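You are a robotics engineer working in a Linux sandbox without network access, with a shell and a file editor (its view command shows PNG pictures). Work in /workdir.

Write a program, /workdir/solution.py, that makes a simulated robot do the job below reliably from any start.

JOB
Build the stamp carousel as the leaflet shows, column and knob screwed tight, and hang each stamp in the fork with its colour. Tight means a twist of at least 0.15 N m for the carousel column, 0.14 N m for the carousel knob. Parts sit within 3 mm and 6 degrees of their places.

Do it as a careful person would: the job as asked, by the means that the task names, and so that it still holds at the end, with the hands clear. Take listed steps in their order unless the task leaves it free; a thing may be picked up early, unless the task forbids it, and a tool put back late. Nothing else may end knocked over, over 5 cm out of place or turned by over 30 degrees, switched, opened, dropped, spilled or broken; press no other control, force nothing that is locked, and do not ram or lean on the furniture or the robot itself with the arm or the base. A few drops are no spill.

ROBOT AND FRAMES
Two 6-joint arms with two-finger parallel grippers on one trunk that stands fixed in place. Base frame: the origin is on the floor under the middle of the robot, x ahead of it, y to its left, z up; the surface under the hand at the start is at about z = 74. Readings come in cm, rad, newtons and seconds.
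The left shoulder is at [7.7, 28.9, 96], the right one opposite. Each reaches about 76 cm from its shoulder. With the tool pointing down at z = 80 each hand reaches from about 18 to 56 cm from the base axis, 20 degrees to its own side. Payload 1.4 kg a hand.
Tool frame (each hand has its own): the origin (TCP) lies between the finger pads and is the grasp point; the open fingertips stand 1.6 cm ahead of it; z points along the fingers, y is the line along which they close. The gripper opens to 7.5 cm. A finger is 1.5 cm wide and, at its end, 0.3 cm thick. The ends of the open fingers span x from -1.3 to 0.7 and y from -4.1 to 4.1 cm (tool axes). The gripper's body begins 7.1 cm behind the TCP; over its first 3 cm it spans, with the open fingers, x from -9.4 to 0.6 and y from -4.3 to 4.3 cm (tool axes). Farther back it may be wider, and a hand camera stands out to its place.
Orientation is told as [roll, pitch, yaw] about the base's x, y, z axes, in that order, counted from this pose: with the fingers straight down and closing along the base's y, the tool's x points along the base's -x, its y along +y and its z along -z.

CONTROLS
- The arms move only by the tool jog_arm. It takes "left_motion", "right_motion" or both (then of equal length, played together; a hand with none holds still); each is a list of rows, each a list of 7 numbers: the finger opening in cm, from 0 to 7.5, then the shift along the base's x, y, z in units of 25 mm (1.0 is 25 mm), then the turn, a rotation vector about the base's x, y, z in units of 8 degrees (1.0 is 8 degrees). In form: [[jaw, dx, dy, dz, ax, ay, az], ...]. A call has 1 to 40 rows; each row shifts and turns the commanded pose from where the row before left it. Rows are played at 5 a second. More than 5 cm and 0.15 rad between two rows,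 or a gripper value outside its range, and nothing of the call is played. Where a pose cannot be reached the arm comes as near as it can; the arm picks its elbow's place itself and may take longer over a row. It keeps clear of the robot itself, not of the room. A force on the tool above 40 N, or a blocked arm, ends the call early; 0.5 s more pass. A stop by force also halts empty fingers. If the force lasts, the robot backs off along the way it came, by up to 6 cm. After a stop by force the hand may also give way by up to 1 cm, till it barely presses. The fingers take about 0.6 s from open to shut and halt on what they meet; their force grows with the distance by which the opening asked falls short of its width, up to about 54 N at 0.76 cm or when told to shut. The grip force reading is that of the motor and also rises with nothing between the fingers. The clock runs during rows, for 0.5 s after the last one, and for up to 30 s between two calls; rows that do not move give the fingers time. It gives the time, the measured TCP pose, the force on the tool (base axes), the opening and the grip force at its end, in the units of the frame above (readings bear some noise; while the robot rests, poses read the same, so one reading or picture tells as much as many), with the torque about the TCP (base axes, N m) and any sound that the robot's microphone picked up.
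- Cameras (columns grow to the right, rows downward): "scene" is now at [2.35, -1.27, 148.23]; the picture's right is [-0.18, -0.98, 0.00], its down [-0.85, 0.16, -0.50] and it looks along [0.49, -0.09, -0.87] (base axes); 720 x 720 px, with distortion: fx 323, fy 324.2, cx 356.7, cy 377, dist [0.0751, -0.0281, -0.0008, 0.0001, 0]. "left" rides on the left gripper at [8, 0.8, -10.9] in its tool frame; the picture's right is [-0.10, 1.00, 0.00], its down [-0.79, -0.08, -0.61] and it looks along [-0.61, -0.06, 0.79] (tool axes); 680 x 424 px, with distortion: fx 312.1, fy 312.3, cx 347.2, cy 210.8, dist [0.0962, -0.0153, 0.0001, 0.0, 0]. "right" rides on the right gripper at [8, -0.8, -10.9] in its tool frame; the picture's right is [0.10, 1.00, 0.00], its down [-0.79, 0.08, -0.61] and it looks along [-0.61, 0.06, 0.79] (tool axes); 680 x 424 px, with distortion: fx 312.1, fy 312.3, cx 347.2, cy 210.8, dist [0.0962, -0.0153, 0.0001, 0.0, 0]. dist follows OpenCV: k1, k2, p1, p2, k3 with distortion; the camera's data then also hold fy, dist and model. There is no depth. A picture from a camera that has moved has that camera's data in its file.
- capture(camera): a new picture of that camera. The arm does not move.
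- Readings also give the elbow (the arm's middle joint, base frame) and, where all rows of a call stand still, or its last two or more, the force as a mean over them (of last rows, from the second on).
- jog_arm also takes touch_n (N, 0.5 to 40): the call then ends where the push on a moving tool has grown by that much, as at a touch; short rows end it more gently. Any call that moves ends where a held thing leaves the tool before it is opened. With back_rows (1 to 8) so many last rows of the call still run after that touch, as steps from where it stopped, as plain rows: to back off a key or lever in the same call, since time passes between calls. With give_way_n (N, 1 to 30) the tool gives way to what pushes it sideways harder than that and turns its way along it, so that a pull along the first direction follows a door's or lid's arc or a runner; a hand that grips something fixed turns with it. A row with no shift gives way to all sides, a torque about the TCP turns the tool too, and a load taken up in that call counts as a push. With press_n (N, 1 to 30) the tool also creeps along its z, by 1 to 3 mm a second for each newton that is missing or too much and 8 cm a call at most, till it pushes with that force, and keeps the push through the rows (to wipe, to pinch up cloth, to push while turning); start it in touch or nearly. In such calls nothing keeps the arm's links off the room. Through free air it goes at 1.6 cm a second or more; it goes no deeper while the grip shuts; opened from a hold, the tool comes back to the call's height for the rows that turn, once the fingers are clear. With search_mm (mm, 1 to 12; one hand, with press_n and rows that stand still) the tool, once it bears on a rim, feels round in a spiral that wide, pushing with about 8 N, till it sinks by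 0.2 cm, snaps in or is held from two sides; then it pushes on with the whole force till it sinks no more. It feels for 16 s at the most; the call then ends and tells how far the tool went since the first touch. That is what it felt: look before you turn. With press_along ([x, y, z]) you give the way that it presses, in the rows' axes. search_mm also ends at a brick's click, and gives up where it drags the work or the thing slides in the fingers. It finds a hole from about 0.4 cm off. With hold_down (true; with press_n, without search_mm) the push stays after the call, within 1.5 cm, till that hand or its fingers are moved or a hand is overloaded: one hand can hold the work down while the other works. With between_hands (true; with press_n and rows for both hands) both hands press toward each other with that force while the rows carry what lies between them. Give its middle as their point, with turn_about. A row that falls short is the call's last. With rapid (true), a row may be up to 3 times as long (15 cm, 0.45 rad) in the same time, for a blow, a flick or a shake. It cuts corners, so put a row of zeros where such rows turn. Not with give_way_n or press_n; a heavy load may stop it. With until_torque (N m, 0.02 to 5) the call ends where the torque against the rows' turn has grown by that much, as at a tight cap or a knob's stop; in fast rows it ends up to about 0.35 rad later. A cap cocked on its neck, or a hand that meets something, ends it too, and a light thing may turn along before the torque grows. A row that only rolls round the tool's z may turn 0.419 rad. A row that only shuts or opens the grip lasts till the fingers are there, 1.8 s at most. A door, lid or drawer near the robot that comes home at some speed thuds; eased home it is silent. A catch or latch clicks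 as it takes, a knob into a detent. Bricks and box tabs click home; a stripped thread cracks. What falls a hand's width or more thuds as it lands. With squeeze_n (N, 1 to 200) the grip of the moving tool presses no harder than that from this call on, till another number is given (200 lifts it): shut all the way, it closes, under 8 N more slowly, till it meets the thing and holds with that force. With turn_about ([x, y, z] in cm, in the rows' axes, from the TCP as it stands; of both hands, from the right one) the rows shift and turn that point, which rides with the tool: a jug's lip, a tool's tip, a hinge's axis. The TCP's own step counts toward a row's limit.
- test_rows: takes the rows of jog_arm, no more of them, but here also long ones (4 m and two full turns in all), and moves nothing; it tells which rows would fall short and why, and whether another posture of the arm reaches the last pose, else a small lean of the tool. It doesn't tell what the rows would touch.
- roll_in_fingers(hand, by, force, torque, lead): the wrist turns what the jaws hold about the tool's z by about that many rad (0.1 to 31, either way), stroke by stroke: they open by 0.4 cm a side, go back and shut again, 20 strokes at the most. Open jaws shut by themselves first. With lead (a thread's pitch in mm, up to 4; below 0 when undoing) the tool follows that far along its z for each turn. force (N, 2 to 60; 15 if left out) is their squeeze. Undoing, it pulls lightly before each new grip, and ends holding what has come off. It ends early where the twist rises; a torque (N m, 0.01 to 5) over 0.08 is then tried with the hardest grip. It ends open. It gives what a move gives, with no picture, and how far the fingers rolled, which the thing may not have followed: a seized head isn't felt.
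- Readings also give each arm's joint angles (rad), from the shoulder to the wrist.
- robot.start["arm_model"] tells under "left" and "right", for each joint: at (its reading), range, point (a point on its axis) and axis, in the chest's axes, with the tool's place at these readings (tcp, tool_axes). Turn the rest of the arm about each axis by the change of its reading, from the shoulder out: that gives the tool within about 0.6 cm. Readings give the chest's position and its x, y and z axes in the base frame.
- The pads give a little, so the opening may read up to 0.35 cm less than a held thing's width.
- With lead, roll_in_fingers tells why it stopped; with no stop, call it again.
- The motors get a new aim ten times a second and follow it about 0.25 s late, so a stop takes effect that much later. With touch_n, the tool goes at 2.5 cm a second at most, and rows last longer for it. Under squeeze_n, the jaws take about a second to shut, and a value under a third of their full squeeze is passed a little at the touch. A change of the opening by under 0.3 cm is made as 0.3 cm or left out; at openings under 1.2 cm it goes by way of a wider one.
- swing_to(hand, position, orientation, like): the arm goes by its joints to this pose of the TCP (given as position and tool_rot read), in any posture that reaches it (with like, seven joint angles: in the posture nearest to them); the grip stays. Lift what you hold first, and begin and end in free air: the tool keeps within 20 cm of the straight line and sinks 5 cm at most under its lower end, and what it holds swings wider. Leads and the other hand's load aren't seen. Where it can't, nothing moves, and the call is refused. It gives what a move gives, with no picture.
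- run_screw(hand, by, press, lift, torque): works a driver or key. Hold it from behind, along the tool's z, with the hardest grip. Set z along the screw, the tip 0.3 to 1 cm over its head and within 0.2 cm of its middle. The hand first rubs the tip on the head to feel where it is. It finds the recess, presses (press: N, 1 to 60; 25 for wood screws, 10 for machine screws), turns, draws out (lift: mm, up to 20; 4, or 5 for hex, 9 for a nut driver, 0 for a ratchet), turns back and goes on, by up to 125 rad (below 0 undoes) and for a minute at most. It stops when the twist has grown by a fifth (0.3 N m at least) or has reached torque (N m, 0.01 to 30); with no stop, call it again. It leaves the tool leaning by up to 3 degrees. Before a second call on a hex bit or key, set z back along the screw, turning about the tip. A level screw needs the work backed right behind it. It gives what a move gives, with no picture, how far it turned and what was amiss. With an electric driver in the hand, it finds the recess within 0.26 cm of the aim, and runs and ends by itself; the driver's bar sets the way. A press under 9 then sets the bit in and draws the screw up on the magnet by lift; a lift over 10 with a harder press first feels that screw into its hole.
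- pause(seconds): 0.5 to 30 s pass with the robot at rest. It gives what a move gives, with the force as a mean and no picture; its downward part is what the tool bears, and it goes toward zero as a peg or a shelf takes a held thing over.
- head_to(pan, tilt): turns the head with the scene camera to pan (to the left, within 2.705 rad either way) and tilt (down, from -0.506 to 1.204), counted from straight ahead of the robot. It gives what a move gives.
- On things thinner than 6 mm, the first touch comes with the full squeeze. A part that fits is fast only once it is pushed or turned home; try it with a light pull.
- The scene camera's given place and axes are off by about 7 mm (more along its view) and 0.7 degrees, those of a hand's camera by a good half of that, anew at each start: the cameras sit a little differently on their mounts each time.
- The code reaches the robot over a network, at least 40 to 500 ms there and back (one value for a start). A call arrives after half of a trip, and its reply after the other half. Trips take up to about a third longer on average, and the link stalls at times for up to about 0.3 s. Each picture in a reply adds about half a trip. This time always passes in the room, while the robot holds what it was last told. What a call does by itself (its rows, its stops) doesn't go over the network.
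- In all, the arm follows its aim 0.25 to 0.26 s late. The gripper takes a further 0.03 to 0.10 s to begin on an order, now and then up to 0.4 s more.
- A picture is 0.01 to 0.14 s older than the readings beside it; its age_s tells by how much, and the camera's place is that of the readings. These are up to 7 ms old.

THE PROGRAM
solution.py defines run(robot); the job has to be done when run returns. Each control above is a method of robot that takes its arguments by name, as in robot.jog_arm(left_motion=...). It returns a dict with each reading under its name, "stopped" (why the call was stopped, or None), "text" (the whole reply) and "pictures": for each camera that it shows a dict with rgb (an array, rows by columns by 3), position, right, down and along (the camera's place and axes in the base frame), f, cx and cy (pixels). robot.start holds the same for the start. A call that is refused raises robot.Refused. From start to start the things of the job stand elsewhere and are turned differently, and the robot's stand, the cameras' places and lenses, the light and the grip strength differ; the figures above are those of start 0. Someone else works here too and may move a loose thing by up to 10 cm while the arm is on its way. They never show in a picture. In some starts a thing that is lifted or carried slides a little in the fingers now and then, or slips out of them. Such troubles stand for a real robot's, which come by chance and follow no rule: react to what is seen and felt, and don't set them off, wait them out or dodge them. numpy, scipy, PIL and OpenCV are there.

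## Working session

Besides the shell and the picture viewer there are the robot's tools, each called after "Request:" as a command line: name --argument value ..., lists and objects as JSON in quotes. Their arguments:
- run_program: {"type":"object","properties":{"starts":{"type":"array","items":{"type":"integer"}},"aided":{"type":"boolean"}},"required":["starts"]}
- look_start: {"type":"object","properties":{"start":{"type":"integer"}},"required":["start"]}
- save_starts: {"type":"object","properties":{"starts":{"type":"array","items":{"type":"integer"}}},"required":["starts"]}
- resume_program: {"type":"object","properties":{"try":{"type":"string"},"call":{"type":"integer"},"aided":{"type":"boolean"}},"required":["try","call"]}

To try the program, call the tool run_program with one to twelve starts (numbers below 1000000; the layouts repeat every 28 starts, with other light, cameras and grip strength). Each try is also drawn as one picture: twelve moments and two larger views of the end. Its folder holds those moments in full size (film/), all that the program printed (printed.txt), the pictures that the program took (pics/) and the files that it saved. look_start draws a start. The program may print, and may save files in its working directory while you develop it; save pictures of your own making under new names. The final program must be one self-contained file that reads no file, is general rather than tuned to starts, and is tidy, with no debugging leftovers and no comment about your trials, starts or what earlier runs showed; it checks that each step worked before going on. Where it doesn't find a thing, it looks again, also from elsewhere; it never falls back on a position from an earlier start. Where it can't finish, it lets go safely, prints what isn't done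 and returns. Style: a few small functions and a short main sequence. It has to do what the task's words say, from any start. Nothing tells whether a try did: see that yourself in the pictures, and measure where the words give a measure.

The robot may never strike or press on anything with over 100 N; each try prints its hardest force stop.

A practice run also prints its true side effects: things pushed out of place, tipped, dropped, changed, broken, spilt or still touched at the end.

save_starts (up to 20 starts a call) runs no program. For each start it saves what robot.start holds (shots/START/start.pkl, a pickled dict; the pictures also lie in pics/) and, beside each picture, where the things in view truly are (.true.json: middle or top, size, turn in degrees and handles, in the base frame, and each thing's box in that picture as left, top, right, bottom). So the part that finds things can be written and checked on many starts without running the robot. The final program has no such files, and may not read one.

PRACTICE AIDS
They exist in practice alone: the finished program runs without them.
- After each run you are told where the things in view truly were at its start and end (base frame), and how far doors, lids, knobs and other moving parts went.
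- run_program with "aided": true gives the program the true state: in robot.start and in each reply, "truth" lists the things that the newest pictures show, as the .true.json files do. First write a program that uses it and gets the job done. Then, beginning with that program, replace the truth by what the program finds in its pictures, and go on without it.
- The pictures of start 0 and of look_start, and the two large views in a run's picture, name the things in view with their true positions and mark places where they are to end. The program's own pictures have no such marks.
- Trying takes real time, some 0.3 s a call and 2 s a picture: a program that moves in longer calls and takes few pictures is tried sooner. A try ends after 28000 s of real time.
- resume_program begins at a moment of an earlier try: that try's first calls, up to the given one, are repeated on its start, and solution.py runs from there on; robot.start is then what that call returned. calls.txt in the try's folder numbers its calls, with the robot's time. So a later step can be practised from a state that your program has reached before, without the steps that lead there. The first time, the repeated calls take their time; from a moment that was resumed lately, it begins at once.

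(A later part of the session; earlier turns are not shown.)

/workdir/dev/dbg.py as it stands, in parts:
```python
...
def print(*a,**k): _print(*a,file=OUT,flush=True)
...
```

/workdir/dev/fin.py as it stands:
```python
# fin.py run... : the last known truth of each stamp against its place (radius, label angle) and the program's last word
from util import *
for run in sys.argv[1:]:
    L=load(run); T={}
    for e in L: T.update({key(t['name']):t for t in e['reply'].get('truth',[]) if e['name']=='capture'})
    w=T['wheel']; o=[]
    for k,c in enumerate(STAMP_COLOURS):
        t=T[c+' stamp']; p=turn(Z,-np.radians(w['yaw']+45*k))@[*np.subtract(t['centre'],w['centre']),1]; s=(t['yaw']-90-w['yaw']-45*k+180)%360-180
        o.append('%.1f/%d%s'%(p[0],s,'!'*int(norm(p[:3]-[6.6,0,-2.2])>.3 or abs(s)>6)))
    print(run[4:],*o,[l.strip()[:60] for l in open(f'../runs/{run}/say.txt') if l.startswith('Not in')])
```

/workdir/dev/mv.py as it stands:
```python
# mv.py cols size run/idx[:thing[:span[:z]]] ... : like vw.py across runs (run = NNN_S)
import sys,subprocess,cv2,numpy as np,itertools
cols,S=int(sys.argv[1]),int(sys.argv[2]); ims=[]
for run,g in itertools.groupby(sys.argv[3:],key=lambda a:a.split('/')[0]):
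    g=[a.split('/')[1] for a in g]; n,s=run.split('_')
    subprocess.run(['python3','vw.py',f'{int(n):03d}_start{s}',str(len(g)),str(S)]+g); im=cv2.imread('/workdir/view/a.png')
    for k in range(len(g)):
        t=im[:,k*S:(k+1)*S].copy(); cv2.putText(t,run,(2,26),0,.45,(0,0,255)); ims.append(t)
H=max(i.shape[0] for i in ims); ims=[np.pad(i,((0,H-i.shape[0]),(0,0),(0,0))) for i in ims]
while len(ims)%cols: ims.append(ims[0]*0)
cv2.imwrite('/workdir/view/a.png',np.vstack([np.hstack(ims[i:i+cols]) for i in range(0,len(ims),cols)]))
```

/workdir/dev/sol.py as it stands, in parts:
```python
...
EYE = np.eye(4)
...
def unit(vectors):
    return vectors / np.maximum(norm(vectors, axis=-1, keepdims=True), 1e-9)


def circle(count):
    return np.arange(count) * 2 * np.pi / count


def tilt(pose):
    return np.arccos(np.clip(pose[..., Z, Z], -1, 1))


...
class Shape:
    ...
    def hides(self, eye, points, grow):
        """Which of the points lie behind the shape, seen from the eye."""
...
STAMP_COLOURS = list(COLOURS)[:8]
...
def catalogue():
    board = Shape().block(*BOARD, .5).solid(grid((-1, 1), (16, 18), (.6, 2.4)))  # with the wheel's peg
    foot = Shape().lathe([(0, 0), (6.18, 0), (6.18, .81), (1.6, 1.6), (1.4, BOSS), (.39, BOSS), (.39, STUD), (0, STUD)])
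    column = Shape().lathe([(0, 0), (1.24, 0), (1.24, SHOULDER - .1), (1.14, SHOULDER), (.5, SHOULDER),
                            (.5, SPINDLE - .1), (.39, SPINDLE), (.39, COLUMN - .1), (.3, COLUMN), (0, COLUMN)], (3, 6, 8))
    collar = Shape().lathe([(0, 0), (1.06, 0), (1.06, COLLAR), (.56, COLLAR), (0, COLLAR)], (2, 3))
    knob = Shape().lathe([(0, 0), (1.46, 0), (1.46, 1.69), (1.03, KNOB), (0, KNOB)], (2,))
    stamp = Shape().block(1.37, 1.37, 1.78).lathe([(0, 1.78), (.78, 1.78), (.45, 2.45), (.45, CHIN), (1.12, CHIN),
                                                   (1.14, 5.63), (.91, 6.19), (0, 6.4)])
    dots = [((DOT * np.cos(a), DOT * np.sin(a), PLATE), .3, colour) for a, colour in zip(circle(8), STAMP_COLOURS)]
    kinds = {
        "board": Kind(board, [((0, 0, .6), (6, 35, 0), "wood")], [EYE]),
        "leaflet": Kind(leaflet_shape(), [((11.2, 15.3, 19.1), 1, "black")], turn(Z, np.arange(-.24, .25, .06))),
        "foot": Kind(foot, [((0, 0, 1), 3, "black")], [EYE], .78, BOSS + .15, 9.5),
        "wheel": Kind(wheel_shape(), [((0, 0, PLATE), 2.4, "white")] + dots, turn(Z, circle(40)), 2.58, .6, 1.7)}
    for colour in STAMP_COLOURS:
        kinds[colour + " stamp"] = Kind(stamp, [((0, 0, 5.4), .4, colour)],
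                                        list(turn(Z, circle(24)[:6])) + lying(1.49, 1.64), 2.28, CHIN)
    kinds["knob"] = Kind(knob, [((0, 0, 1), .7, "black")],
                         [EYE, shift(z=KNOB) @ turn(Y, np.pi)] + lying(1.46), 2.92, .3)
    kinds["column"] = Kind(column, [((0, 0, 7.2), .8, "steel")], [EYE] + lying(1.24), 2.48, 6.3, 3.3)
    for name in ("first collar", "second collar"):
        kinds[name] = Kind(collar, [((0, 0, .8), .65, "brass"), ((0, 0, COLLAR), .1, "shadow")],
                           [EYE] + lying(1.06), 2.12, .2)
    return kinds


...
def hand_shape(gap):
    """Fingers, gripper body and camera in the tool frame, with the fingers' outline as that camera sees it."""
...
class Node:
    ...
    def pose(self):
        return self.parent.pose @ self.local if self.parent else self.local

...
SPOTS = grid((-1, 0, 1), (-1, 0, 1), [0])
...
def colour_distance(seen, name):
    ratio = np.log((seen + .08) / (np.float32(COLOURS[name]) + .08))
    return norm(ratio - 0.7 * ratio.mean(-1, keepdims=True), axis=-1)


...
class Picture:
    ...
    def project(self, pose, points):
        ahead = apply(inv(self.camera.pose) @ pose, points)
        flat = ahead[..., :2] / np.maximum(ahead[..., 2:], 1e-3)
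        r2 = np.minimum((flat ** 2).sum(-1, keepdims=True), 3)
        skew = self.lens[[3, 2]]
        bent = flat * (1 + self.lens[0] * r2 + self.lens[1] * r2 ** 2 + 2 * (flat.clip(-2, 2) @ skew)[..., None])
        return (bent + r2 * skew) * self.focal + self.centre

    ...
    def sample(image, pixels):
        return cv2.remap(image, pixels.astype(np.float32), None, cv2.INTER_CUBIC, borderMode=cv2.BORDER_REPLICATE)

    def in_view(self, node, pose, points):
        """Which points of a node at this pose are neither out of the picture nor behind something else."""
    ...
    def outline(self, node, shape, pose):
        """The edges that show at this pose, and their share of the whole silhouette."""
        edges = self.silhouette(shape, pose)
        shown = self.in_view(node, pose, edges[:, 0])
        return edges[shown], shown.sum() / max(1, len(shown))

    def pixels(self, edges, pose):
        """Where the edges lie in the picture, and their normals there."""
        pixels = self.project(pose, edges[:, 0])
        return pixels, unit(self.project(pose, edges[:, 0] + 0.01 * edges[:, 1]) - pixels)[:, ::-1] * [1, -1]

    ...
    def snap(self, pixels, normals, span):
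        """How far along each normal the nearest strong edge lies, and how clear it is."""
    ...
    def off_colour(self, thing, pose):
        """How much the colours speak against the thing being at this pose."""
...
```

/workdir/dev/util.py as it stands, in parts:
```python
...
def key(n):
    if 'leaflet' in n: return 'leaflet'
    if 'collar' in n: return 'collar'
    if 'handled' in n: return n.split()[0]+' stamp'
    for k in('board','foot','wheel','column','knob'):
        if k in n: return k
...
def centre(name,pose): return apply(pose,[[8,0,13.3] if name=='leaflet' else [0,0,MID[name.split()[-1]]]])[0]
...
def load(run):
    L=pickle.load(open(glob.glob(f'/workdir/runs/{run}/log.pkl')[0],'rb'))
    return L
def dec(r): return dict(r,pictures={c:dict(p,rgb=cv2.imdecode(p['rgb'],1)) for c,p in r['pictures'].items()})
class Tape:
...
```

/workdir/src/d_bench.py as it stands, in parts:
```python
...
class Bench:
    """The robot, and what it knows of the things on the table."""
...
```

Request:
run_program --starts '[3,5,6,7,8,9,15,17,18,19,20,21]' --aided true

```text
start 3: the program ran to its end; ended at 1573 s after 786 calls; force stops 0; side effects: none; picture: runs/024_start3/film.png
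truly, at the start (base frame, cm): carousel foot middle [51.0, 1.0, 76.3], turned -90.0 degrees; brass collar middle [54.5, -40.6, 74.6], turned 147.0 degrees; brass collar middle [43.9, -16.2, 75.2], turned 121.0 degrees; red handled stamp middle [43.8, 35.0, 77.8], turned 85.0 degrees; orange handled stamp middle [42.6, -21.7, 77.8], turned 170.0 degrees; yellow handled stamp middle [50.0, 34.1, 77.8], turned -19.0 degrees; green handled stamp middle [28.8, 19.7, 77.2], turned 70.0 degrees; teal handled stamp middle [54.5, 36.9, 77.8], turned 5.0 degrees; blue handled stamp middle [65.3, -30.9, 75.3], turned -35.0 degrees; purple handled stamp middle [46.4, -27.7, 77.8], turned 105.0 degrees; pink handled stamp middle [56.8, -34.8, 77.8], turned 88.0 degrees; carousel wheel middle [51.0, 18.0, 76.5], turned -90.0 degrees; carousel column middle [47.0, -10.5, 81.4], turned -90.0 degrees; carousel knob middle [48.3, -21.3, 75.6], turned -27.0 degrees; stamp board middle [51.0, 1.0, 75.2], turned -90.0 degrees
truly, at the end (base frame, cm): carousel foot middle [32.6, -5.8, 75.7], turned -103.0 degrees; brass collar middle [32.6, -5.7, 88.2], turned 90.0 degrees; red handled stamp middle [27.7, -10.1, 84.3], turned -49.0 degrees; orange handled stamp middle [32.2, -12.1, 84.3], turned -8.0 degrees; yellow handled stamp middle [50.6, 33.4, 77.8], turned 12.0 degrees; green handled stamp middle [39.0, -6.1, 84.3], turned 87.0 degrees; teal handled stamp middle [37.5, -1.4, 84.3], turned 134.0 degrees; blue handled stamp middle [33.0, 0.8, 84.3], turned 178.0 degrees; purple handled stamp middle [28.3, -0.9, 84.3], turned -140.0 degrees; pink handled stamp middle [26.1, -5.4, 84.3], turned -90.0 degrees; carousel wheel middle [32.6, -5.8, 86.5], turned -139.0 degrees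; carousel column middle [32.6, -5.8, 83.0], turned -13.0 degrees; carousel knob middle [32.6, -5.8, 90.0], turned 119.0 degrees
439 orange it isn't in its place
519 yellow it isn't where it was
529 yellow it isn't where it was
585 pink stopped in row 6 (right hand): the held thing left the tool;
649 yellow it isn't where it was
668 yellow it isn't where it was

start 5: the program ran to its end; ended at 1683 s after 812 calls; force stops 0; side effects: none; picture: runs/024_start5/film.png
truly, at the start (base frame, cm): carousel foot middle [51.0, 1.0, 76.3], turned -90.0 degrees; brass collar middle [54.2, -22.1, 75.2], turned 35.0 degrees; brass collar middle [43.4, -19.6, 75.2], turned -83.0 degrees; red handled stamp middle [46.4, 33.5, 77.8], turned -52.0 degrees; orange handled stamp middle [43.5, -23.5, 77.8], turned 0.0 degrees; yellow handled stamp middle [53.0, 30.5, 77.8], turned -90.0 degrees; green handled stamp middle [33.6, 17.9, 77.2], turned 127.0 degrees; teal handled stamp middle [52.6, 37.7, 77.8], turned -177.0 degrees; blue handled stamp middle [56.6, -38.1, 77.6], turned -40.0 degrees; purple handled stamp middle [46.4, -35.4, 77.8], turned -179.0 degrees; pink handled stamp middle [50.9, -41.4, 77.2], turned -157.0 degrees; carousel wheel middle [51.0, 18.0, 76.5], turned -90.0 degrees; carousel column middle [47.0, -10.5, 81.4], turned -90.0 degrees; carousel knob middle [60.9, -16.7, 75.4], turned 149.0 degrees; stamp board middle [51.0, 1.0, 75.2], turned -90.0 degrees; stamp carousel leaflet middle [72.1, 9.4, 87.3], turned -89.0 degrees
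truly, at the end (base frame, cm): carousel foot middle [33.1, -6.0, 75.7], turned -114.0 degrees; brass collar middle [33.2, -6.0, 88.2], turned -104.0 degrees; red handled stamp middle [29.6, -11.6, 84.3], turned -34.0 degrees; orange handled stamp middle [34.5, -12.3, 84.3], turned 18.0 degrees; yellow handled stamp middle [38.5, -9.5, 84.3], turned 59.0 degrees; green handled stamp middle [39.6, -4.7, 84.3], turned 95.0 degrees; teal handled stamp middle [36.6, -0.6, 84.3], turned 150.0 degrees; blue handled stamp middle [31.8, 0.4, 84.3], turned -171.0 degrees; purple handled stamp middle [27.5, -2.4, 84.3], turned -123.0 degrees; pink handled stamp middle [26.5, -7.5, 84.3], turned -80.0 degrees; carousel wheel middle [33.1, -6.1, 86.5], turned -124.0 degrees; carousel column middle [33.1, -6.0, 83.0], turned 102.0 degrees; carousel knob middle [33.1, -6.0, 90.0], turned -64.0 degrees
491 blue the fingers missed it

start 6: the program ran to its end; ended at 1508 s after 722 calls; force stops 0; side effects: none; picture: runs/024_start6/film.png
truly, at the start (base frame, cm): carousel foot middle [56.0, 11.0, 76.3], turned -90.0 degrees; brass collar middle [55.5, -28.0, 74.9], turned -48.0 degrees; brass collar middle [50.8, -8.0, 75.2], turned -145.0 degrees; red handled stamp middle [33.7, 36.1, 77.2], turned -86.0 degrees; orange handled stamp middle [50.2, -13.6, 77.8], turned 153.0 degrees; yellow handled stamp middle [41.4, 24.9, 77.2], turned -102.0 degrees; green handled stamp middle [51.0, 45.1, 77.8], turned -173.0 degrees; teal handled stamp middle [58.0, 46.0, 77.8], turned -90.0 degrees; blue handled stamp middle [59.2, -9.5, 77.8], turned 71.0 degrees; purple handled stamp middle [49.6, -23.2, 77.8], turned 52.0 degrees; pink handled stamp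 middle [56.2, 1.5, 77.8], turned 93.0 degrees; carousel wheel middle [56.0, 28.0, 76.5], turned -90.0 degrees; carousel column middle [52.0, -0.5, 81.4], turned -90.0 degrees; carousel knob middle [63.4, -14.9, 75.6], turned 124.0 degrees; stamp board middle [56.0, 11.0, 75.2], turned -90.0 degrees
truly, at the end (base frame, cm): carousel foot middle [32.0, -5.0, 75.7], turned -134.0 degrees; brass collar middle [32.0, -5.0, 88.2], turned -161.0 degrees; red handled stamp middle [26.0, -7.2, 84.3], turned -70.0 degrees; orange handled stamp middle [29.2, -11.2, 84.3], turned -24.0 degrees; yellow handled stamp middle [34.2, -11.1, 84.3], turned 24.0 degrees; green handled stamp middle [38.1, -7.9, 84.3], turned 67.0 degrees; teal handled stamp middle [38.0, -2.8, 84.3], turned 111.0 degrees; blue handled stamp middle [34.6, 0.7, 84.3], turned 153.0 degrees; purple handled stamp middle [29.7, 1.0, 84.3], turned -162.0 degrees; pink handled stamp middle [26.0, -2.3, 84.3], turned -117.0 degrees; carousel wheel middle [32.0, -5.0, 86.5], turned -160.0 degrees; carousel column middle [32.0, -5.0, 83.0], turned 23.0 degrees; carousel knob middle [32.0, -5.0, 90.0], turned -120.0 degrees; stamp board middle [56.0, 11.0, 75.2], turned -90.0 degrees
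543 blue it isn't in its place
569 yellow it isn't in its place
672 pink the wheel isn't as it was

start 7: the program ran to its end; ended at 1105 s after 595 calls; force stops 0; side effects: none; picture: runs/024_start7/film.png
truly, at the start (base frame, cm): carousel foot middle [56.0, -4.0, 76.3], turned -90.0 degrees; brass collar middle [64.4, -31.2, 75.2], turned -171.0 degrees; brass collar middle [50.1, -20.1, 75.2], turned 86.0 degrees; red handled stamp middle [37.7, 27.5, 77.2], turned 19.0 degrees; orange handled stamp middle [48.3, -31.9, 77.8], turned 20.0 degrees; yellow handled stamp middle [52.0, 31.7, 77.8], turned -24.0 degrees; green handled stamp middle [38.3, 11.3, 77.2], turned 13.0 degrees; teal handled stamp middle [58.0, 31.0, 77.8], turned -90.0 degrees; blue handled stamp middle [64.4, -15.7, 77.8], turned -167.0 degrees; purple handled stamp middle [51.5, -37.0, 77.8], turned -90.0 degrees; pink handled stamp middle [56.4, -17.9, 77.8], turned -70.0 degrees; carousel wheel middle [56.0, 13.0, 76.5], turned -90.0 degrees; carousel column middle [52.0, -15.5, 81.4], turned -90.0 degrees; carousel knob middle [58.6, -42.5, 75.5], turned -30.0 degrees; stamp board middle [56.0, -4.0, 75.2], turned -90.0 degrees
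truly, at the end (base frame, cm): carousel foot middle [32.1, -6.2, 75.7], turned -65.0 degrees; brass collar middle [32.1, -6.2, 88.2], turned -118.0 degrees; red handled stamp middle [27.8, -11.3, 84.3], turned -39.0 degrees; orange handled stamp middle [32.7, -12.6, 84.3], turned 5.0 degrees; yellow handled stamp middle [37.1, -10.4, 84.3], turned 50.0 degrees; green handled stamp middle [38.6, -5.5, 84.3], turned 96.0 degrees; teal handled stamp middle [36.4, -0.9, 84.3], turned 138.0 degrees; blue handled stamp middle [31.5, 0.1, 84.3], turned -174.0 degrees; purple handled stamp middle [27.0, -2.1, 84.3], turned -128.0 degrees; pink handled stamp middle [25.4, -6.8, 84.3], turned -83.0 degrees; carousel wheel middle [32.0, -6.2, 86.5], turned -130.0 degrees; carousel column middle [32.1, -6.2, 83.0], turned 133.0 degrees; carousel knob middle [32.1, -6.2, 90.0], turned 176.0 degrees
19 foot the fingers missed it

start 8: the program ran to its end; ended at 2148 s after 1052 calls; force stops 0; side effects: none; picture: runs/024_start8/film.png
truly, at the start (base frame, cm): carousel foot middle [51.0, 11.0, 76.3], turned -90.0 degrees; brass collar middle [59.5, -16.1, 75.2], turned 54.0 degrees; brass collar middle [46.4, -5.4, 75.2], turned -156.0 degrees; red handled stamp middle [34.8, 32.5, 77.2], turned -77.0 degrees; orange handled stamp middle [46.2, -12.9, 77.8], turned -4.0 degrees; yellow handled stamp middle [53.0, 40.5, 77.8], turned -90.0 degrees; green handled stamp middle [44.1, 44.5, 77.8], turned -35.0 degrees; teal handled stamp middle [54.5, 48.2, 77.8], turned -133.0 degrees; blue handled stamp middle [61.6, -28.1, 77.4], turned -22.0 degrees; purple handled stamp middle [46.5, -22.0, 77.8], turned -90.0 degrees; pink handled stamp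 middle [53.0, -24.9, 77.8], turned -33.0 degrees; carousel wheel middle [51.0, 28.0, 76.5], turned -90.0 degrees; carousel column middle [47.0, -0.5, 81.4], turned -90.0 degrees; carousel knob middle [58.0, -8.5, 75.6], turned -169.0 degrees; stamp board middle [51.0, 11.0, 75.2], turned -90.0 degrees
truly, at the end (base frame, cm): carousel foot middle [35.2, -3.1, 75.7], turned -129.0 degrees; brass collar middle [35.2, -3.1, 88.2], turned -173.0 degrees; red handled stamp middle [30.8, -8.1, 84.3], turned -38.0 degrees; orange handled stamp middle [35.6, -9.7, 84.3], turned 6.0 degrees; yellow handled stamp middle [40.2, -7.6, 84.3], turned 48.0 degrees; green handled stamp middle [41.8, -2.7, 84.3], turned 94.0 degrees; teal handled stamp middle [39.5, 1.6, 84.3], turned 130.0 degrees; blue handled stamp middle [35.0, 3.6, 84.3], turned -180.0 degrees; purple handled stamp middle [30.3, 1.5, 84.3], turned -133.0 degrees; pink handled stamp middle [19.1, -4.9, 75.3], turned -85.0 degrees; carousel wheel middle [35.2, -3.1, 86.5], turned -132.0 degrees; carousel column middle [35.2, -3.1, 83.0], turned 129.0 degrees; carousel knob middle [35.2, -3.1, 90.0], turned -86.0 degrees; stamp board middle [51.0, 11.0, 75.2], turned -90.0 degrees
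23 foot stopped in row 7 (left hand): the held thing left the tool; 
689 green it isn't in its place
749 pink it isn't in its place
847 blue it isn't where it was
861 blue it isn't where it was
876 green it isn't where it was
1008 blue it isn't where it was
1019 blue it isn't where it was
1027 green no hand can get at it
1035 green no hand can get at it
1037 pink no hand can get at it

start 9: the program ran to its end; ended at 1134 s after 592 calls; force stops 0; side effects: none; picture: runs/024_start9/film.png
truly, at the start (base frame, cm): carousel foot middle [51.0, 1.0, 76.3], turned -90.0 degrees; brass collar middle [54.0, -22.5, 75.2], turned -24.0 degrees; brass collar middle [45.7, -20.2, 75.2], turned 19.0 degrees; red handled stamp middle [37.3, 21.9, 77.2], turned -45.0 degrees; orange handled stamp middle [46.5, -25.5, 77.8], turned -90.0 degrees; yellow handled stamp middle [48.2, 35.5, 77.8], turned -89.0 degrees; green handled stamp middle [43.0, 30.4, 77.8], turned -54.0 degrees; teal handled stamp middle [53.0, 36.0, 77.8], turned -90.0 degrees; blue handled stamp middle [63.4, -22.8, 77.2], turned 15.0 degrees; purple handled stamp middle [43.9, -31.3, 77.8], turned -46.0 degrees; pink handled stamp middle [58.2, -40.9, 77.2], turned -79.0 degrees; carousel wheel middle [51.0, 18.0, 76.5], turned -90.0 degrees; carousel column middle [47.0, -10.5, 81.4], turned -90.0 degrees; carousel knob middle [47.6, -42.0, 75.0], turned -109.0 degrees; stamp board middle [51.0, 1.0, 75.2], turned -90.0 degrees
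truly, at the end (base frame, cm): carousel foot middle [33.1, -5.3, 75.7], turned -114.0 degrees; brass collar middle [33.0, -5.3, 88.2], turned -1.0 degrees; red handled stamp middle [37.6, -9.0, 87.1], turned 135.0 degrees; orange handled stamp middle [46.5, -25.5, 77.8], turned -90.0 degrees; yellow handled stamp middle [48.2, 35.5, 77.8], turned -89.0 degrees; green handled stamp middle [43.0, 30.4, 77.8], turned -54.0 degrees; teal handled stamp middle [53.0, 36.0, 77.8], turned -90.0 degrees; blue handled stamp middle [39.5, -39.9, 75.3], turned 170.0 degrees; purple handled stamp middle [43.9, -31.3, 77.8], turned -47.0 degrees; pink handled stamp middle [33.1, -18.0, 75.3], turned -171.0 degrees; carousel wheel middle [33.1, -5.3, 86.5], turned -136.0 degrees; carousel column middle [33.1, -5.3, 83.0], turned -25.0 degrees; carousel knob middle [33.1, -5.3, 90.0], turned 12.0 degrees; stamp board middle [51.0, 1.0, 75.2], turned -90.0 degrees
397 knob stopped in row 5 (right hand): the held thing left the tool;
406 knob it isn't where it was
426 knob it isn't where it was
497 knob it doesn't go on
514 knob the fingers missed it
576 knob it doesn't go on

start 15: the program ran to its end; ended at 1198 s after 629 calls; force stops 0; side effects: none; picture: runs/024_start15/film.png
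truly, at the start (base frame, cm): carousel foot middle [51.0, -9.0, 76.3], turned -90.0 degrees; brass collar middle [57.2, -46.3, 75.2], turned 38.0 degrees; brass collar middle [42.5, -32.7, 75.2], turned -90.0 degrees; red handled stamp middle [27.9, 11.2, 77.2], turned 135.0 degrees; orange handled stamp middle [45.6, -28.6, 77.8], turned 160.0 degrees; yellow handled stamp middle [47.9, 26.2, 77.8], turned 35.0 degrees; green handled stamp middle [36.3, 12.3, 77.2], turned 162.0 degrees; teal handled stamp middle [54.1, 26.8, 77.8], turned 116.0 degrees; blue handled stamp middle [56.1, -24.7, 77.8], turned -32.0 degrees; purple handled stamp middle [46.5, -42.0, 77.8], turned -90.0 degrees; pink handled stamp middle [63.1, -48.1, 77.2], turned -31.0 degrees; carousel wheel middle [51.0, 8.0, 76.5], turned -90.0 degrees; carousel column middle [47.0, -20.5, 81.4], turned -90.0 degrees; carousel knob middle [51.2, -51.6, 75.0], turned -36.0 degrees; stamp board middle [51.0, -9.0, 75.2], turned -90.0 degrees; stamp carousel leaflet middle [74.0, -17.4, 87.3], turned -83.0 degrees
truly, at the end (base frame, cm): carousel foot middle [32.0, -6.8, 75.7], turned -70.0 degrees; brass collar middle [32.0, -6.8, 88.2], turned 93.0 degrees; red handled stamp middle [29.0, -12.7, 84.3], turned -30.0 degrees; orange handled stamp middle [34.0, -13.1, 84.3], turned 17.0 degrees; yellow handled stamp middle [37.7, -9.9, 84.3], turned 61.0 degrees; green handled stamp middle [38.1, -5.0, 84.3], turned 109.0 degrees; teal handled stamp middle [34.9, -1.1, 84.3], turned 155.0 degrees; blue handled stamp middle [30.0, -0.8, 84.3], turned -161.0 degrees; purple handled stamp middle [26.3, -3.9, 84.3], turned -116.0 degrees; pink handled stamp middle [25.6, -8.9, 84.3], turned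 -73.0 degrees; carousel wheel middle [32.0, -6.8, 86.5], turned -118.0 degrees; carousel column middle [32.0, -6.8, 83.0], turned 58.0 degrees; carousel knob middle [32.0, -6.8, 90.0], turned 45.0 degrees; stamp board middle [51.0, -9.0, 75.2], turned -90.0 degrees

start 17: the program ran to its end; ended at 1289 s after 680 calls; force stops 0; side effects: none; picture: runs/024_start17/film.png
truly, at the start (base frame, cm): carousel foot middle [51.0, -9.0, 76.3], turned -90.0 degrees; brass collar middle [58.7, -32.2, 75.2], turned -17.0 degrees; brass collar middle [43.5, -31.4, 75.2], turned -5.0 degrees; red handled stamp middle [28.7, 20.1, 77.2], turned -12.0 degrees; orange handled stamp middle [45.9, -42.7, 77.8], turned -130.0 degrees; yellow handled stamp middle [53.0, 20.5, 77.8], turned -90.0 degrees; green handled stamp middle [44.8, 27.5, 77.8], turned -114.0 degrees; teal handled stamp middle [54.1, 30.7, 77.5], turned -135.0 degrees; blue handled stamp middle [61.4, -17.1, 77.5], turned -132.0 degrees; purple handled stamp middle [45.4, -26.9, 77.8], turned 94.0 degrees; pink handled stamp middle [51.6, -26.9, 77.8], turned 73.0 degrees; carousel wheel middle [51.0, 8.0, 76.5], turned -90.0 degrees; carousel column middle [47.0, -20.5, 81.4], turned -90.0 degrees; carousel knob middle [59.3, -23.5, 75.6], turned -95.0 degrees; stamp board middle [51.0, -9.0, 75.2], turned -90.0 degrees
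truly, at the end (base frame, cm): carousel foot middle [32.5, -6.1, 75.7], turned -61.0 degrees; brass collar middle [32.5, -6.1, 88.2], turned 27.0 degrees; red handled stamp middle [30.0, -12.1, 84.3], turned -22.0 degrees; orange handled stamp middle [35.0, -12.3, 84.3], turned 19.0 degrees; yellow handled stamp middle [38.7, -8.7, 84.3], turned 76.0 degrees; green handled stamp middle [38.4, -3.7, 84.3], turned 111.0 degrees; teal handled stamp middle [35.0, -0.2, 84.3], turned 158.0 degrees; blue handled stamp middle [30.0, -0.2, 84.3], turned -155.0 degrees; purple handled stamp middle [26.6, -3.7, 84.3], turned -113.0 degrees; pink handled stamp middle [26.7, -8.5, 84.3], turned -69.0 degrees; carousel wheel middle [32.5, -6.1, 86.5], turned -112.0 degrees; carousel column middle [32.5, -6.1, 83.0], turned 61.0 degrees; carousel knob middle [32.5, -6.1, 90.0], turned 44.0 degrees; stamp board middle [51.0, -9.0, 75.2], turned -90.0 degrees

start 18: the program ran to its end; ended at 1529 s after 788 calls; force stops 0; side effects: none; picture: runs/024_start18/film.png
truly, at the start (base frame, cm): carousel foot middle [56.0, -4.0, 76.3], turned -90.0 degrees; brass collar middle [64.3, -26.6, 75.2], turned -162.0 degrees; brass collar middle [51.7, -24.7, 75.2], turned -165.0 degrees; red handled stamp middle [38.6, 21.8, 77.2], turned -178.0 degrees; orange handled stamp middle [47.3, -22.0, 77.8], turned 110.0 degrees; yellow handled stamp middle [55.0, 26.5, 77.8], turned 159.0 degrees; green handled stamp middle [43.8, 28.4, 77.2], turned 157.0 degrees; teal handled stamp middle [58.0, 36.1, 77.4], turned -158.0 degrees; blue handled stamp middle [52.6, -30.6, 77.8], turned -163.0 degrees; purple handled stamp middle [51.5, -37.0, 77.8], turned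 -90.0 degrees; pink handled stamp middle [58.6, -24.4, 77.8], turned 40.0 degrees; carousel wheel middle [56.0, 13.0, 76.5], turned -90.0 degrees; carousel column middle [52.0, -15.5, 81.4], turned -90.0 degrees; carousel knob middle [60.4, -39.2, 75.6], turned -9.0 degrees; stamp board middle [56.0, -4.0, 75.2], turned -90.0 degrees
truly, at the end (base frame, cm): carousel foot middle [32.8, -6.3, 75.7], turned -70.0 degrees; brass collar middle [32.8, -6.3, 88.2], turned -117.0 degrees; red handled stamp middle [29.6, -11.9, 84.3], turned -30.0 degrees; orange handled stamp middle [34.4, -12.5, 84.3], turned 19.0 degrees; yellow handled stamp middle [38.6, -9.6, 84.3], turned 62.0 degrees; green handled stamp middle [39.2, -4.5, 84.3], turned 107.0 degrees; teal handled stamp middle [36.0, -0.4, 84.3], turned 152.0 degrees; blue handled stamp middle [31.1, -0.1, 84.3], turned -168.0 degrees; purple handled stamp middle [27.0, -3.0, 84.3], turned -125.0 degrees; pink handled stamp middle [26.3, -8.0, 84.3], turned -73.0 degrees; carousel wheel middle [32.8, -6.3, 86.5], turned -120.0 degrees; carousel column middle [32.8, -6.3, 83.0], turned -36.0 degrees; carousel knob middle [32.8, -6.3, 90.0], turned 164.0 degrees
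630 purple the fingers missed it
700 pink the fingers missed it

start 19: the program ran to its end; ended at 1678 s after 918 calls; force stops 0; side effects: none; picture: runs/024_start19/film.png
truly, at the start (base frame, cm): carousel foot middle [56.0, 6.0, 76.3], turned -90.0 degrees; brass collar middle [57.2, -35.9, 74.6], turned 104.0 degrees; brass collar middle [52.0, -12.5, 75.2], turned -90.0 degrees; red handled stamp middle [39.0, 24.1, 77.2], turned 157.0 degrees; orange handled stamp middle [47.1, -16.2, 77.8], turned -134.0 degrees; yellow handled stamp middle [58.7, 37.4, 77.8], turned 21.0 degrees; green handled stamp middle [41.0, 43.5, 75.3], turned 168.0 degrees; teal handled stamp middle [60.6, 50.8, 75.3], turned 81.0 degrees; blue handled stamp middle [54.4, -20.1, 77.8], turned 92.0 degrees; purple handled stamp middle [47.7, -28.1, 77.8], turned 145.0 degrees; pink handled stamp middle [52.5, -35.7, 77.2], turned -92.0 degrees; carousel wheel middle [56.0, 23.0, 76.5], turned -90.0 degrees; carousel column middle [52.0, -5.5, 81.4], turned -90.0 degrees; carousel knob middle [68.6, -23.6, 75.0], turned -165.0 degrees; stamp board middle [56.0, 6.0, 75.2], turned -90.0 degrees
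truly, at the end (base frame, cm): carousel foot middle [33.3, -6.4, 75.7], turned -135.0 degrees; brass collar middle [33.2, -6.4, 88.2], turned -102.0 degrees; red handled stamp middle [28.8, -11.3, 84.3], turned -41.0 degrees; orange handled stamp middle [33.6, -12.9, 84.3], turned 2.0 degrees; yellow handled stamp middle [38.2, -10.9, 84.3], turned 47.0 degrees; green handled stamp middle [39.8, -6.1, 84.3], turned 91.0 degrees; teal handled stamp middle [37.8, -1.4, 84.3], turned 138.0 degrees; blue handled stamp middle [32.9, 0.1, 84.3], turned -173.0 degrees; purple handled stamp middle [28.5, -2.1, 84.3], turned -133.0 degrees; pink handled stamp middle [26.8, -6.7, 84.3], turned -84.0 degrees; carousel wheel middle [33.2, -6.4, 86.5], turned -132.0 degrees; carousel column middle [33.3, -6.4, 83.0], turned 10.0 degrees; carousel knob middle [33.3, -6.4, 90.0], turned -50.0 degrees
571 teal no hand can get at it
573 teal no hand can get at it
628 blue it isn't in its place

start 20: the program ran to its end; ended at 1876 s after 875 calls; force stops 0; side effects: none; picture: runs/024_start20/film.png
truly, at the start (base frame, cm): carousel foot middle [55.7, -3.0, 76.3], turned -88.0 degrees; brass collar middle [62.2, -15.8, 74.6], turned -157.0 degrees; brass collar middle [47.0, -22.5, 75.2], turned -90.0 degrees; red handled stamp middle [43.1, 32.9, 77.8], turned -157.0 degrees; orange handled stamp middle [42.5, -27.5, 77.8], turned 31.0 degrees; yellow handled stamp middle [53.0, 25.5, 77.8], turned -90.0 degrees; green handled stamp middle [42.2, 26.7, 77.8], turned -167.0 degrees; teal handled stamp middle [53.5, 30.2, 77.8], turned 46.0 degrees; blue handled stamp middle [51.7, -45.8, 77.2], turned 102.0 degrees; purple handled stamp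 middle [44.0, -35.6, 77.8], turned 102.0 degrees; pink handled stamp middle [57.9, -48.1, 77.2], turned 173.0 degrees; carousel wheel middle [51.0, 13.0, 76.5], turned -90.0 degrees; carousel column middle [47.0, -15.5, 81.4], turned -90.0 degrees; carousel knob middle [62.1, -31.4, 75.0], turned -65.0 degrees
truly, at the end (base frame, cm): carousel foot middle [32.5, -7.6, 75.7], turned -54.0 degrees; brass collar middle [32.4, -7.6, 88.2], turned -141.0 degrees; red handled stamp middle [27.7, -12.1, 84.3], turned -47.0 degrees; orange handled stamp middle [32.4, -14.1, 84.3], turned -1.0 degrees; yellow handled stamp middle [37.0, -12.4, 84.3], turned 45.0 degrees; green handled stamp middle [38.8, -7.6, 84.3], turned 86.0 degrees; teal handled stamp middle [37.1, -3.1, 84.3], turned 134.0 degrees; blue handled stamp middle [32.6, -1.0, 84.3], turned 175.0 degrees; purple handled stamp middle [28.0, -3.0, 84.3], turned -137.0 degrees; pink handled stamp middle [26.0, -7.4, 84.3], turned -93.0 degrees; carousel wheel middle [32.5, -7.6, 86.5], turned -136.0 degrees; carousel column middle [32.5, -7.6, 83.0], turned 4.0 degrees; carousel knob middle [32.5, -7.6, 90.0], turned 91.0 degrees
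530 red it isn't in its place
637 yellow it isn't where it was
664 yellow stopped in row 6 (left hand): the held thing left the tool; 
698 purple it isn't in its place
721 purple it isn't in its place

start 21: the program ran to its end; ended at 1635 s after 844 calls; force stops 0; side effects: none; picture: runs/024_start21/film.png
truly, at the start (base frame, cm): carousel foot middle [51.0, -4.0, 76.3], turned -90.0 degrees; brass collar middle [54.6, -18.1, 75.2], turned 166.0 degrees; brass collar middle [43.2, -29.0, 75.2], turned -95.0 degrees; red handled stamp middle [42.7, 32.9, 77.8], turned -55.0 degrees; orange handled stamp middle [47.0, -33.7, 77.8], turned 126.0 degrees; yellow handled stamp middle [53.0, 25.5, 77.8], turned -90.0 degrees; green handled stamp middle [36.4, 17.5, 77.2], turned 64.0 degrees; teal handled stamp middle [53.0, 31.0, 77.8], turned -90.0 degrees; blue handled stamp middle [55.2, -28.1, 77.8], turned 89.0 degrees; purple handled stamp middle [46.4, -39.8, 77.8], turned 148.0 degrees; pink handled stamp middle [58.9, -23.2, 77.8], turned 66.0 degrees; carousel wheel middle [51.0, 13.0, 76.5], turned -90.0 degrees; carousel column middle [47.0, -15.5, 81.4], turned -90.0 degrees; carousel knob middle [60.2, -42.1, 75.5], turned 166.0 degrees; stamp board middle [51.0, -4.0, 75.2], turned -90.0 degrees
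truly, at the end (base frame, cm): carousel foot middle [33.1, -5.7, 75.7], turned -75.0 degrees; brass collar middle [33.2, -5.7, 88.2], turned 169.0 degrees; red handled stamp middle [28.0, -9.9, 84.3], turned -54.0 degrees; orange handled stamp middle [47.0, -33.7, 77.8], turned 126.0 degrees; yellow handled stamp middle [37.4, -10.8, 84.3], turned 36.0 degrees; green handled stamp middle [39.6, -6.2, 84.3], turned 87.0 degrees; teal handled stamp middle [38.2, -1.5, 84.3], turned 130.0 degrees; blue handled stamp middle [33.8, 0.9, 84.3], turned 172.0 degrees; purple handled stamp middle [29.1, -0.8, 84.3], turned -142.0 degrees; pink handled stamp middle [26.7, -5.0, 84.3], turned -94.0 degrees; carousel wheel middle [33.2, -5.7, 86.5], turned -140.0 degrees; carousel column middle [33.1, -5.7, 83.0], turned 22.0 degrees; carousel knob middle [33.1, -5.7, 90.0], turned -23.0 degrees
42 column stopped in row 6 (right hand): the held thing left the tool;
62 column stopped in row 6 (right hand): the held thing left the tool;
493 orange it isn't where it was
503 orange it isn't where it was
577 yellow it isn't in its place
623 purple it isn't in its place
716 orange it isn't where it was
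726 orange it isn't where it was
```

```bash
cd /workdir/dev; python fin.py 024_start{3,5,6,7,8,15,17,18,19,20,21}; python lg.py 024_start3 512 531 yellow | grep LOOK | cut -c1-200;  python lg.py 024_start21 488 505 orange | grep LOOK | cut -c1-200; python mv.py 2 620 24_3/519 24_3/529 24_21/493 24_21/503
```

```text
start3 6.5/0 6.3/-4 -17.8/-29! 6.4/1 6.6/3 6.6/2 6.5/-1 6.5/4 ['Not in place: yellow stamp']
start5 6.5/0 6.4/7! 6.4/3 6.6/-6 6.5/4 6.6/-2 6.7/1 6.7/-1 []
start6 6.4/0 6.8/1 6.5/4 6.8/2 6.4/1 6.3/-2! 6.4/-2 6.6/-2 []
start7 6.6/1 6.4/0 6.6/0 6.6/1 6.9/-2 6.3/1 6.5/2 6.6/2 []
start8 6.7/4 6.6/3 6.7/0 6.6/1 6.4/-8! 6.7/-3 6.7/-1 16.2/2! ['Not in place: teal stamp, blue stamp, yellow stamp, green st']
start15 6.6/-2 6.6/0 6.5/-1 6.4/2 6.4/3 6.3/2! 6.4/2 6.7/0 []
start17 6.5/0 6.7/-4 6.7/8! 6.4/-2 6.4/0 6.4/2 6.4/-1 6.3/-2! []
start18 6.4/0 6.4/4 6.7/2 6.6/2 6.7/2 6.4/-3 6.7/-5 6.7/2 []
start19 6.6/1 6.5/-1 6.7/-1 6.6/-2 6.8/0 6.5/4 6.4/-1 6.4/3 []
start20 6.6/-1 6.5/0 6.6/1 6.3/-3! 6.4/0 6.6/-4 6.4/-1 6.5/-2 []
start21 6.7/-4 26.7/131! 6.6/-4 6.4/2 6.5/0 6.6/-3 6.4/-2 6.5/1 ['Not in place: orange stamp']
514 LOOK r  |yel [50.0,34.1,77.8] t0 e[.29,.08,.0] t0 y-19/0
516 LOOK s yell:.82/1.0 |yel [50.0,34.1,77.8] t0 e[.29,.07,.0] t0 y-19/0
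517 LOOK s yell:.81/1.0 |yel [50.0,34.1,77.8] t0 e[.3,.07,.0] t0 y-19/0
519 LOOK l yell:.44/1.0 SEAR:yellow=0 |yel [50.0,34.1,77.8] t0 e[.3,.07,.0] t0 y-19/0
521 LOOK s yell:.80/1.0 SEAR:yellow=1 |yel [50.0,34.1,77.8] t0 e[.32,.08,-.0] t0 y-19/0
523 LOOK l yell:.40/1.0 SEAR:yellow=0 |yel [50.0,34.1,77.8] t0 e[.32,.08,-.0] t0 y-19/0
525 LOOK l yell:.65/1.0 |yel [50.0,34.1,77.8] t0 e[.34,.08,-.0] t0 y-19/0
527 LOOK l yell:.63/1.0 |yel [50.0,34.1,77.8] t0 e[.32,.08,.0] t0 y-19/0
529 LOOK l yell:.43/1.0 SEAR:yellow=0 |yel [50.0,34.1,77.8] t0 e[.32,.09,.0] t0 y-19/0
488 LOOK s oran:.76/1.0 |ora [47.0,-33.7,77.8] t0 e[-.6,-.69,.01] t0 y126/0
490 LOOK l oran:.67/1.0 |ora [47.0,-33.7,77.8] t0 e[-.6,-.69,.01] t0 y126/0
493 LOOK r oran:.37/1.0 SEAR:orange=0 |ora [47.0,-33.7,77.8] t0 e[-.6,-.7,.01] t0 y126/0
495 LOOK s oran:.77/1.0 SEAR:orange=1 |ora [47.0,-33.7,77.8] t0 e[-.54,-.68,-.0] t0 y126/4
497 LOOK r oran:.63/.9 |ora [47.0,-33.7,77.8] t0 e[-.57,-.69,-.0] t0 y126/2
500 LOOK l oran:.55/1.0 |ora [47.0,-33.7,77.8] t0 e[-.58,-.69,.0] t0 y126/1
503 LOOK r oran:.40/1.0 SEAR:orange=0 |ora [47.0,-33.7,77.8] t0 e[-.58,-.7,.0] t0 y126/1
```

View /workdir/view/a.png

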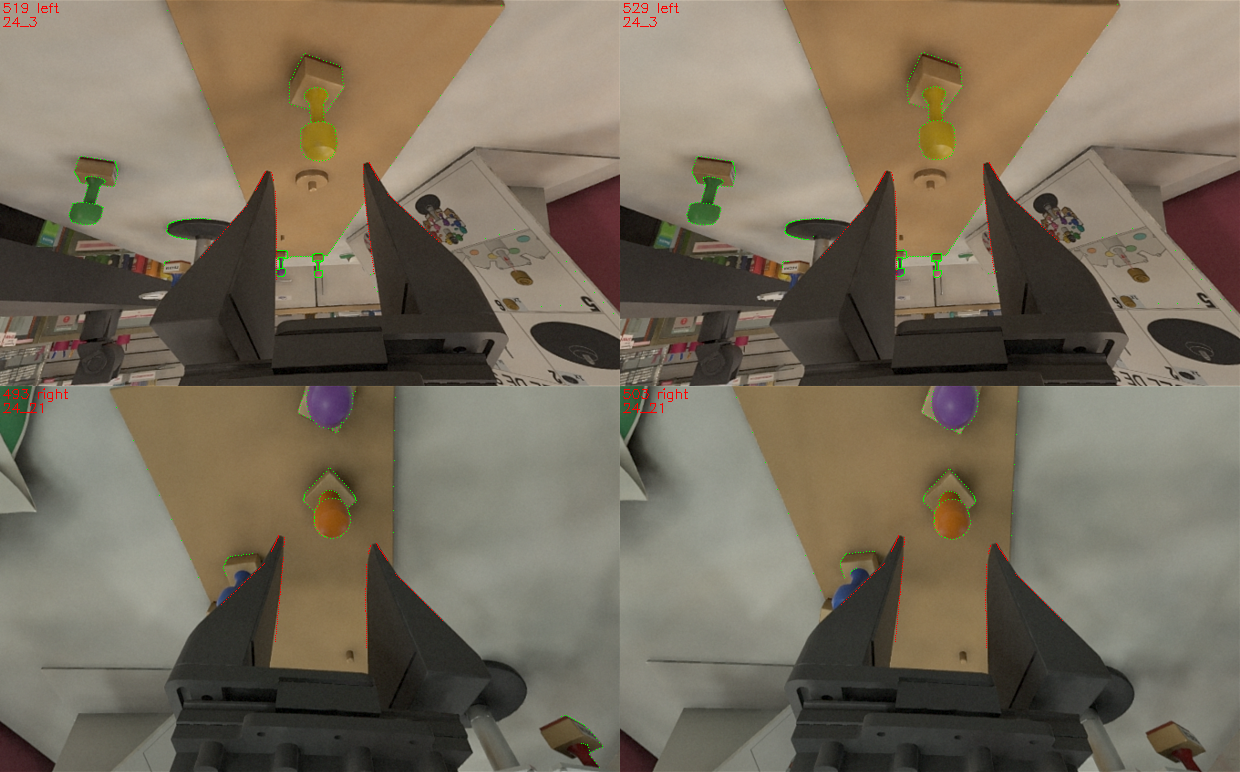

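```bash
cd /workdir/dev; cat >> util.py <<'E'
def stage(b,e):
    """Sets the bench as it was believed after this look; gives the picture."""
    E=e['est']
    for n,t in b.things.items():
        t.shape=t.kind.shape if n in E['things'] else None; t.parent=None; t.error=EYE
        if t.shape: t.given=E['things'][n][0]
    for a in b.arms:
        P,tool,gap=E['arms'][a.side]
        for l,p in zip(a.links,P): l.parent=None; l.given=p
        a.tool.parent=None; a.tool.given=tool; a.tool.shape=hand_shape(round(gap,1))
    c=e['args']['camera']; cam={'left':b.left.camera,'right':b.right.camera,'scene':b.head}[c]; cam.given=inv(cam.parent.pose)@E['cam'] if cam.parent else E['cam']
    return Picture(dec(e['reply'])['pictures'][c],cam)
E
cat > t2.py <<'E'
from util import *
ims=[]
for run,i,n in (('024_start3',519,'yellow stamp'),('024_start21',493,'orange stamp'),('024_start20',637,'yellow stamp')):
    L=load(run); b=Bench(Tape(L)); pic=stage(b,L[i]); t=b.things[n]
    E,sh=pic.outline(t,t.shape,t.pose); px,nr=pic.pixels(E,t.pose); blur=np.hypot(.8,.05*312/norm(t.pose[:3,3]-pic.camera.pose[:3,3])); miss,clear=pic.snap(px,nr,round(2*blur))
    print(run,blur,np.mean(clear>.2),np.mean((clear>.2)&(abs(miss)<blur)),pic.off_colour(t,t.pose),pic.white)
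    c=px.mean(0); k=4; im=cv2.warpAffine((pic.rgb[:,:,::-1]*255).astype(np.uint8),np.float32([[k,0,200-k*c[0]],[0,k,270-k*c[1]]]),(400,540),flags=cv2.INTER_CUBIC)
    for p,m,cl,q in zip(px,miss,clear,nr): cv2.circle(im,tuple(((p+m*q*(cl>.2)-c)*k+[200,270]).astype(int)),1,(0,0,0) if cl<=.2 else (0,255,0) if abs(m)<blur else (255,0,0),-1)
    ims.append(im)
cv2.imwrite('../view/a.png',np.hstack(ims))
E
python t2.py
```

```text
024_start3 1.078430101314472 0.4351145038167939 0.3435114503816794 0.09291712 [0.58 0.52 0.45]
024_start21 1.0391224808396897 0.7722772277227723 0.6831683168316832 0.30917737 [0.44 0.44 0.39]
024_start20 1.0495377316769587 0.7154471544715447 0.5447154471544715 0.16894066 [0.58 0.58 0.56]
```

View /workdir/view/a.png

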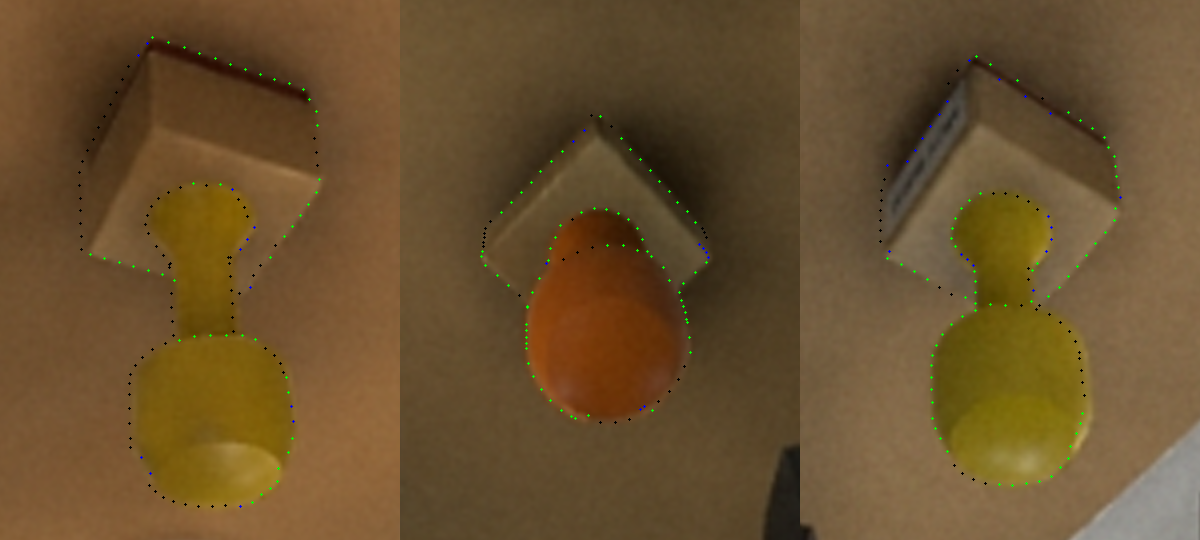

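```bash
cd /workdir/dev; cat > col.py <<'E'
# collects the colours seen on things that are truly where they are believed to be
from util import *
R=[]
for run in sys.argv[1:]:
    L=load(run); b=Bench(Tape(L))
    for i,e in enumerate(L):
        if 'est' not in e or i%2: continue
        pic=stage(b,e); T=e['reply'].get('truth',[])
        for n,t in b.things.items():
            if not t.shape or not t.kind.width or e['est']['things'][n][1] and 'stamp' not in n: continue
            c=[u for u in T if key(u['name'])==key(n.replace('stamp','handled')) and norm(centre(n,t.pose)-u['centre'])<1.8 and abs(np.degrees(tilt(t.pose))-u['tilt'])<10]
            f=[f for f in e['est']['fits'] if f[0]=={'first collar':'c1','second collar':'c2'}.get(n,n.split()[0])]
            if not c or not f: continue
            eye=(inv(t.pose)@pic.camera.pose)[:3,3]; point,radius,colour=t.kind.paint[0]
            spots=point+radius*SPOTS; before=spots+1.8*unit(eye-spots); spots=spots[pic.in_view(t,t.pose,before)&~t.shape.hides(eye,before,0)]
            if len(spots)==9: R.append((colour,norm(eye),pic.sample(pic.rgb,pic.project(t.pose,spots)[None])[0].clip(0)/pic.white,run,i))
pickle.dump(R,open('col.pkl','wb'))
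E
time python col.py 024_start{3,5,6,7,8,9,15,17,18,19,20,21} 023_start{0,1,2,4}; python - <<'E'
from util import *
R=pickle.load(open('col.pkl','rb'))
for c in STAMP_COLOURS+['black','brass','white']:
    S=np.array([np.median(r[2],0) for r in R if r[0]==c]); o=np.argsort(S.min(1)/S.max(1) if c!='black' else S.mean(1)); n=len(S)
    d=colour_distance(S,c)
    print(c,n,*[np.median(S[o[int(a*n):int(b*n)]],0) for a,b in((0,.05),(.1,.3),(.4,.6),(.95,1))],np.percentile(d,[50,90,99]))
E
```

```text
red 652 [0.62 0.13 0.14] [0.67 0.17 0.18] [0.76 0.22 0.23] [0.79 0.28 0.29] [0.13 0.24 0.39]
orange 614 [0.7  0.33 0.07] [0.75 0.37 0.12] [0.92 0.48 0.21] [0.96 0.55 0.29] [0.19 0.37 0.6 ]
yellow 541 [0.75 0.61 0.07] [0.74 0.6  0.1 ] [0.94 0.8  0.2 ] [0.96 0.83 0.29] [0.16 0.45 0.63]
green 522 [0.2  0.52 0.24] [0.21 0.5  0.23] [0.25 0.52 0.26] [0.33 0.58 0.34] [0.11 0.24 0.35]
teal 466 [0.11 0.55 0.57] [0.14 0.48 0.49] [0.23 0.63 0.66] [0.29 0.61 0.63] [0.12 0.27 0.43]
blue 710 [0.16 0.29 0.63] [0.19 0.3  0.63] [0.19 0.29 0.6 ] [0.3  0.38 0.69] [0.13 0.26 0.48]
purple 629 [0.36 0.2  0.53] [0.39 0.23 0.54] [0.49 0.31 0.68] [0.5  0.37 0.67] [0.08 0.22 0.37]
pink 710 [0.68 0.3  0.43] [0.78 0.36 0.53] [0.8  0.39 0.58] [1.   0.56 0.79] [0.11 0.23 0.46]
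black 113 [0.11 0.11 0.12] [0.22 0.23 0.23] [0.31 0.3  0.31] [0.37 0.37 0.38] [0.07 0.2  0.37]
brass 323 [0.46 0.28 0.02] [0.5  0.34 0.06] [0.55 0.4  0.12] [0.92 0.77 0.41] [0.24 0.53 0.7 ]
real	0m38.965s
user	0m36.323s
sys	0m1.282s
Traceback (most recent call last):
  File "<stdin>", line 4, in <module>
numpy.exceptions.AxisError: axis 1 is out of bounds for array of dimension 1
```

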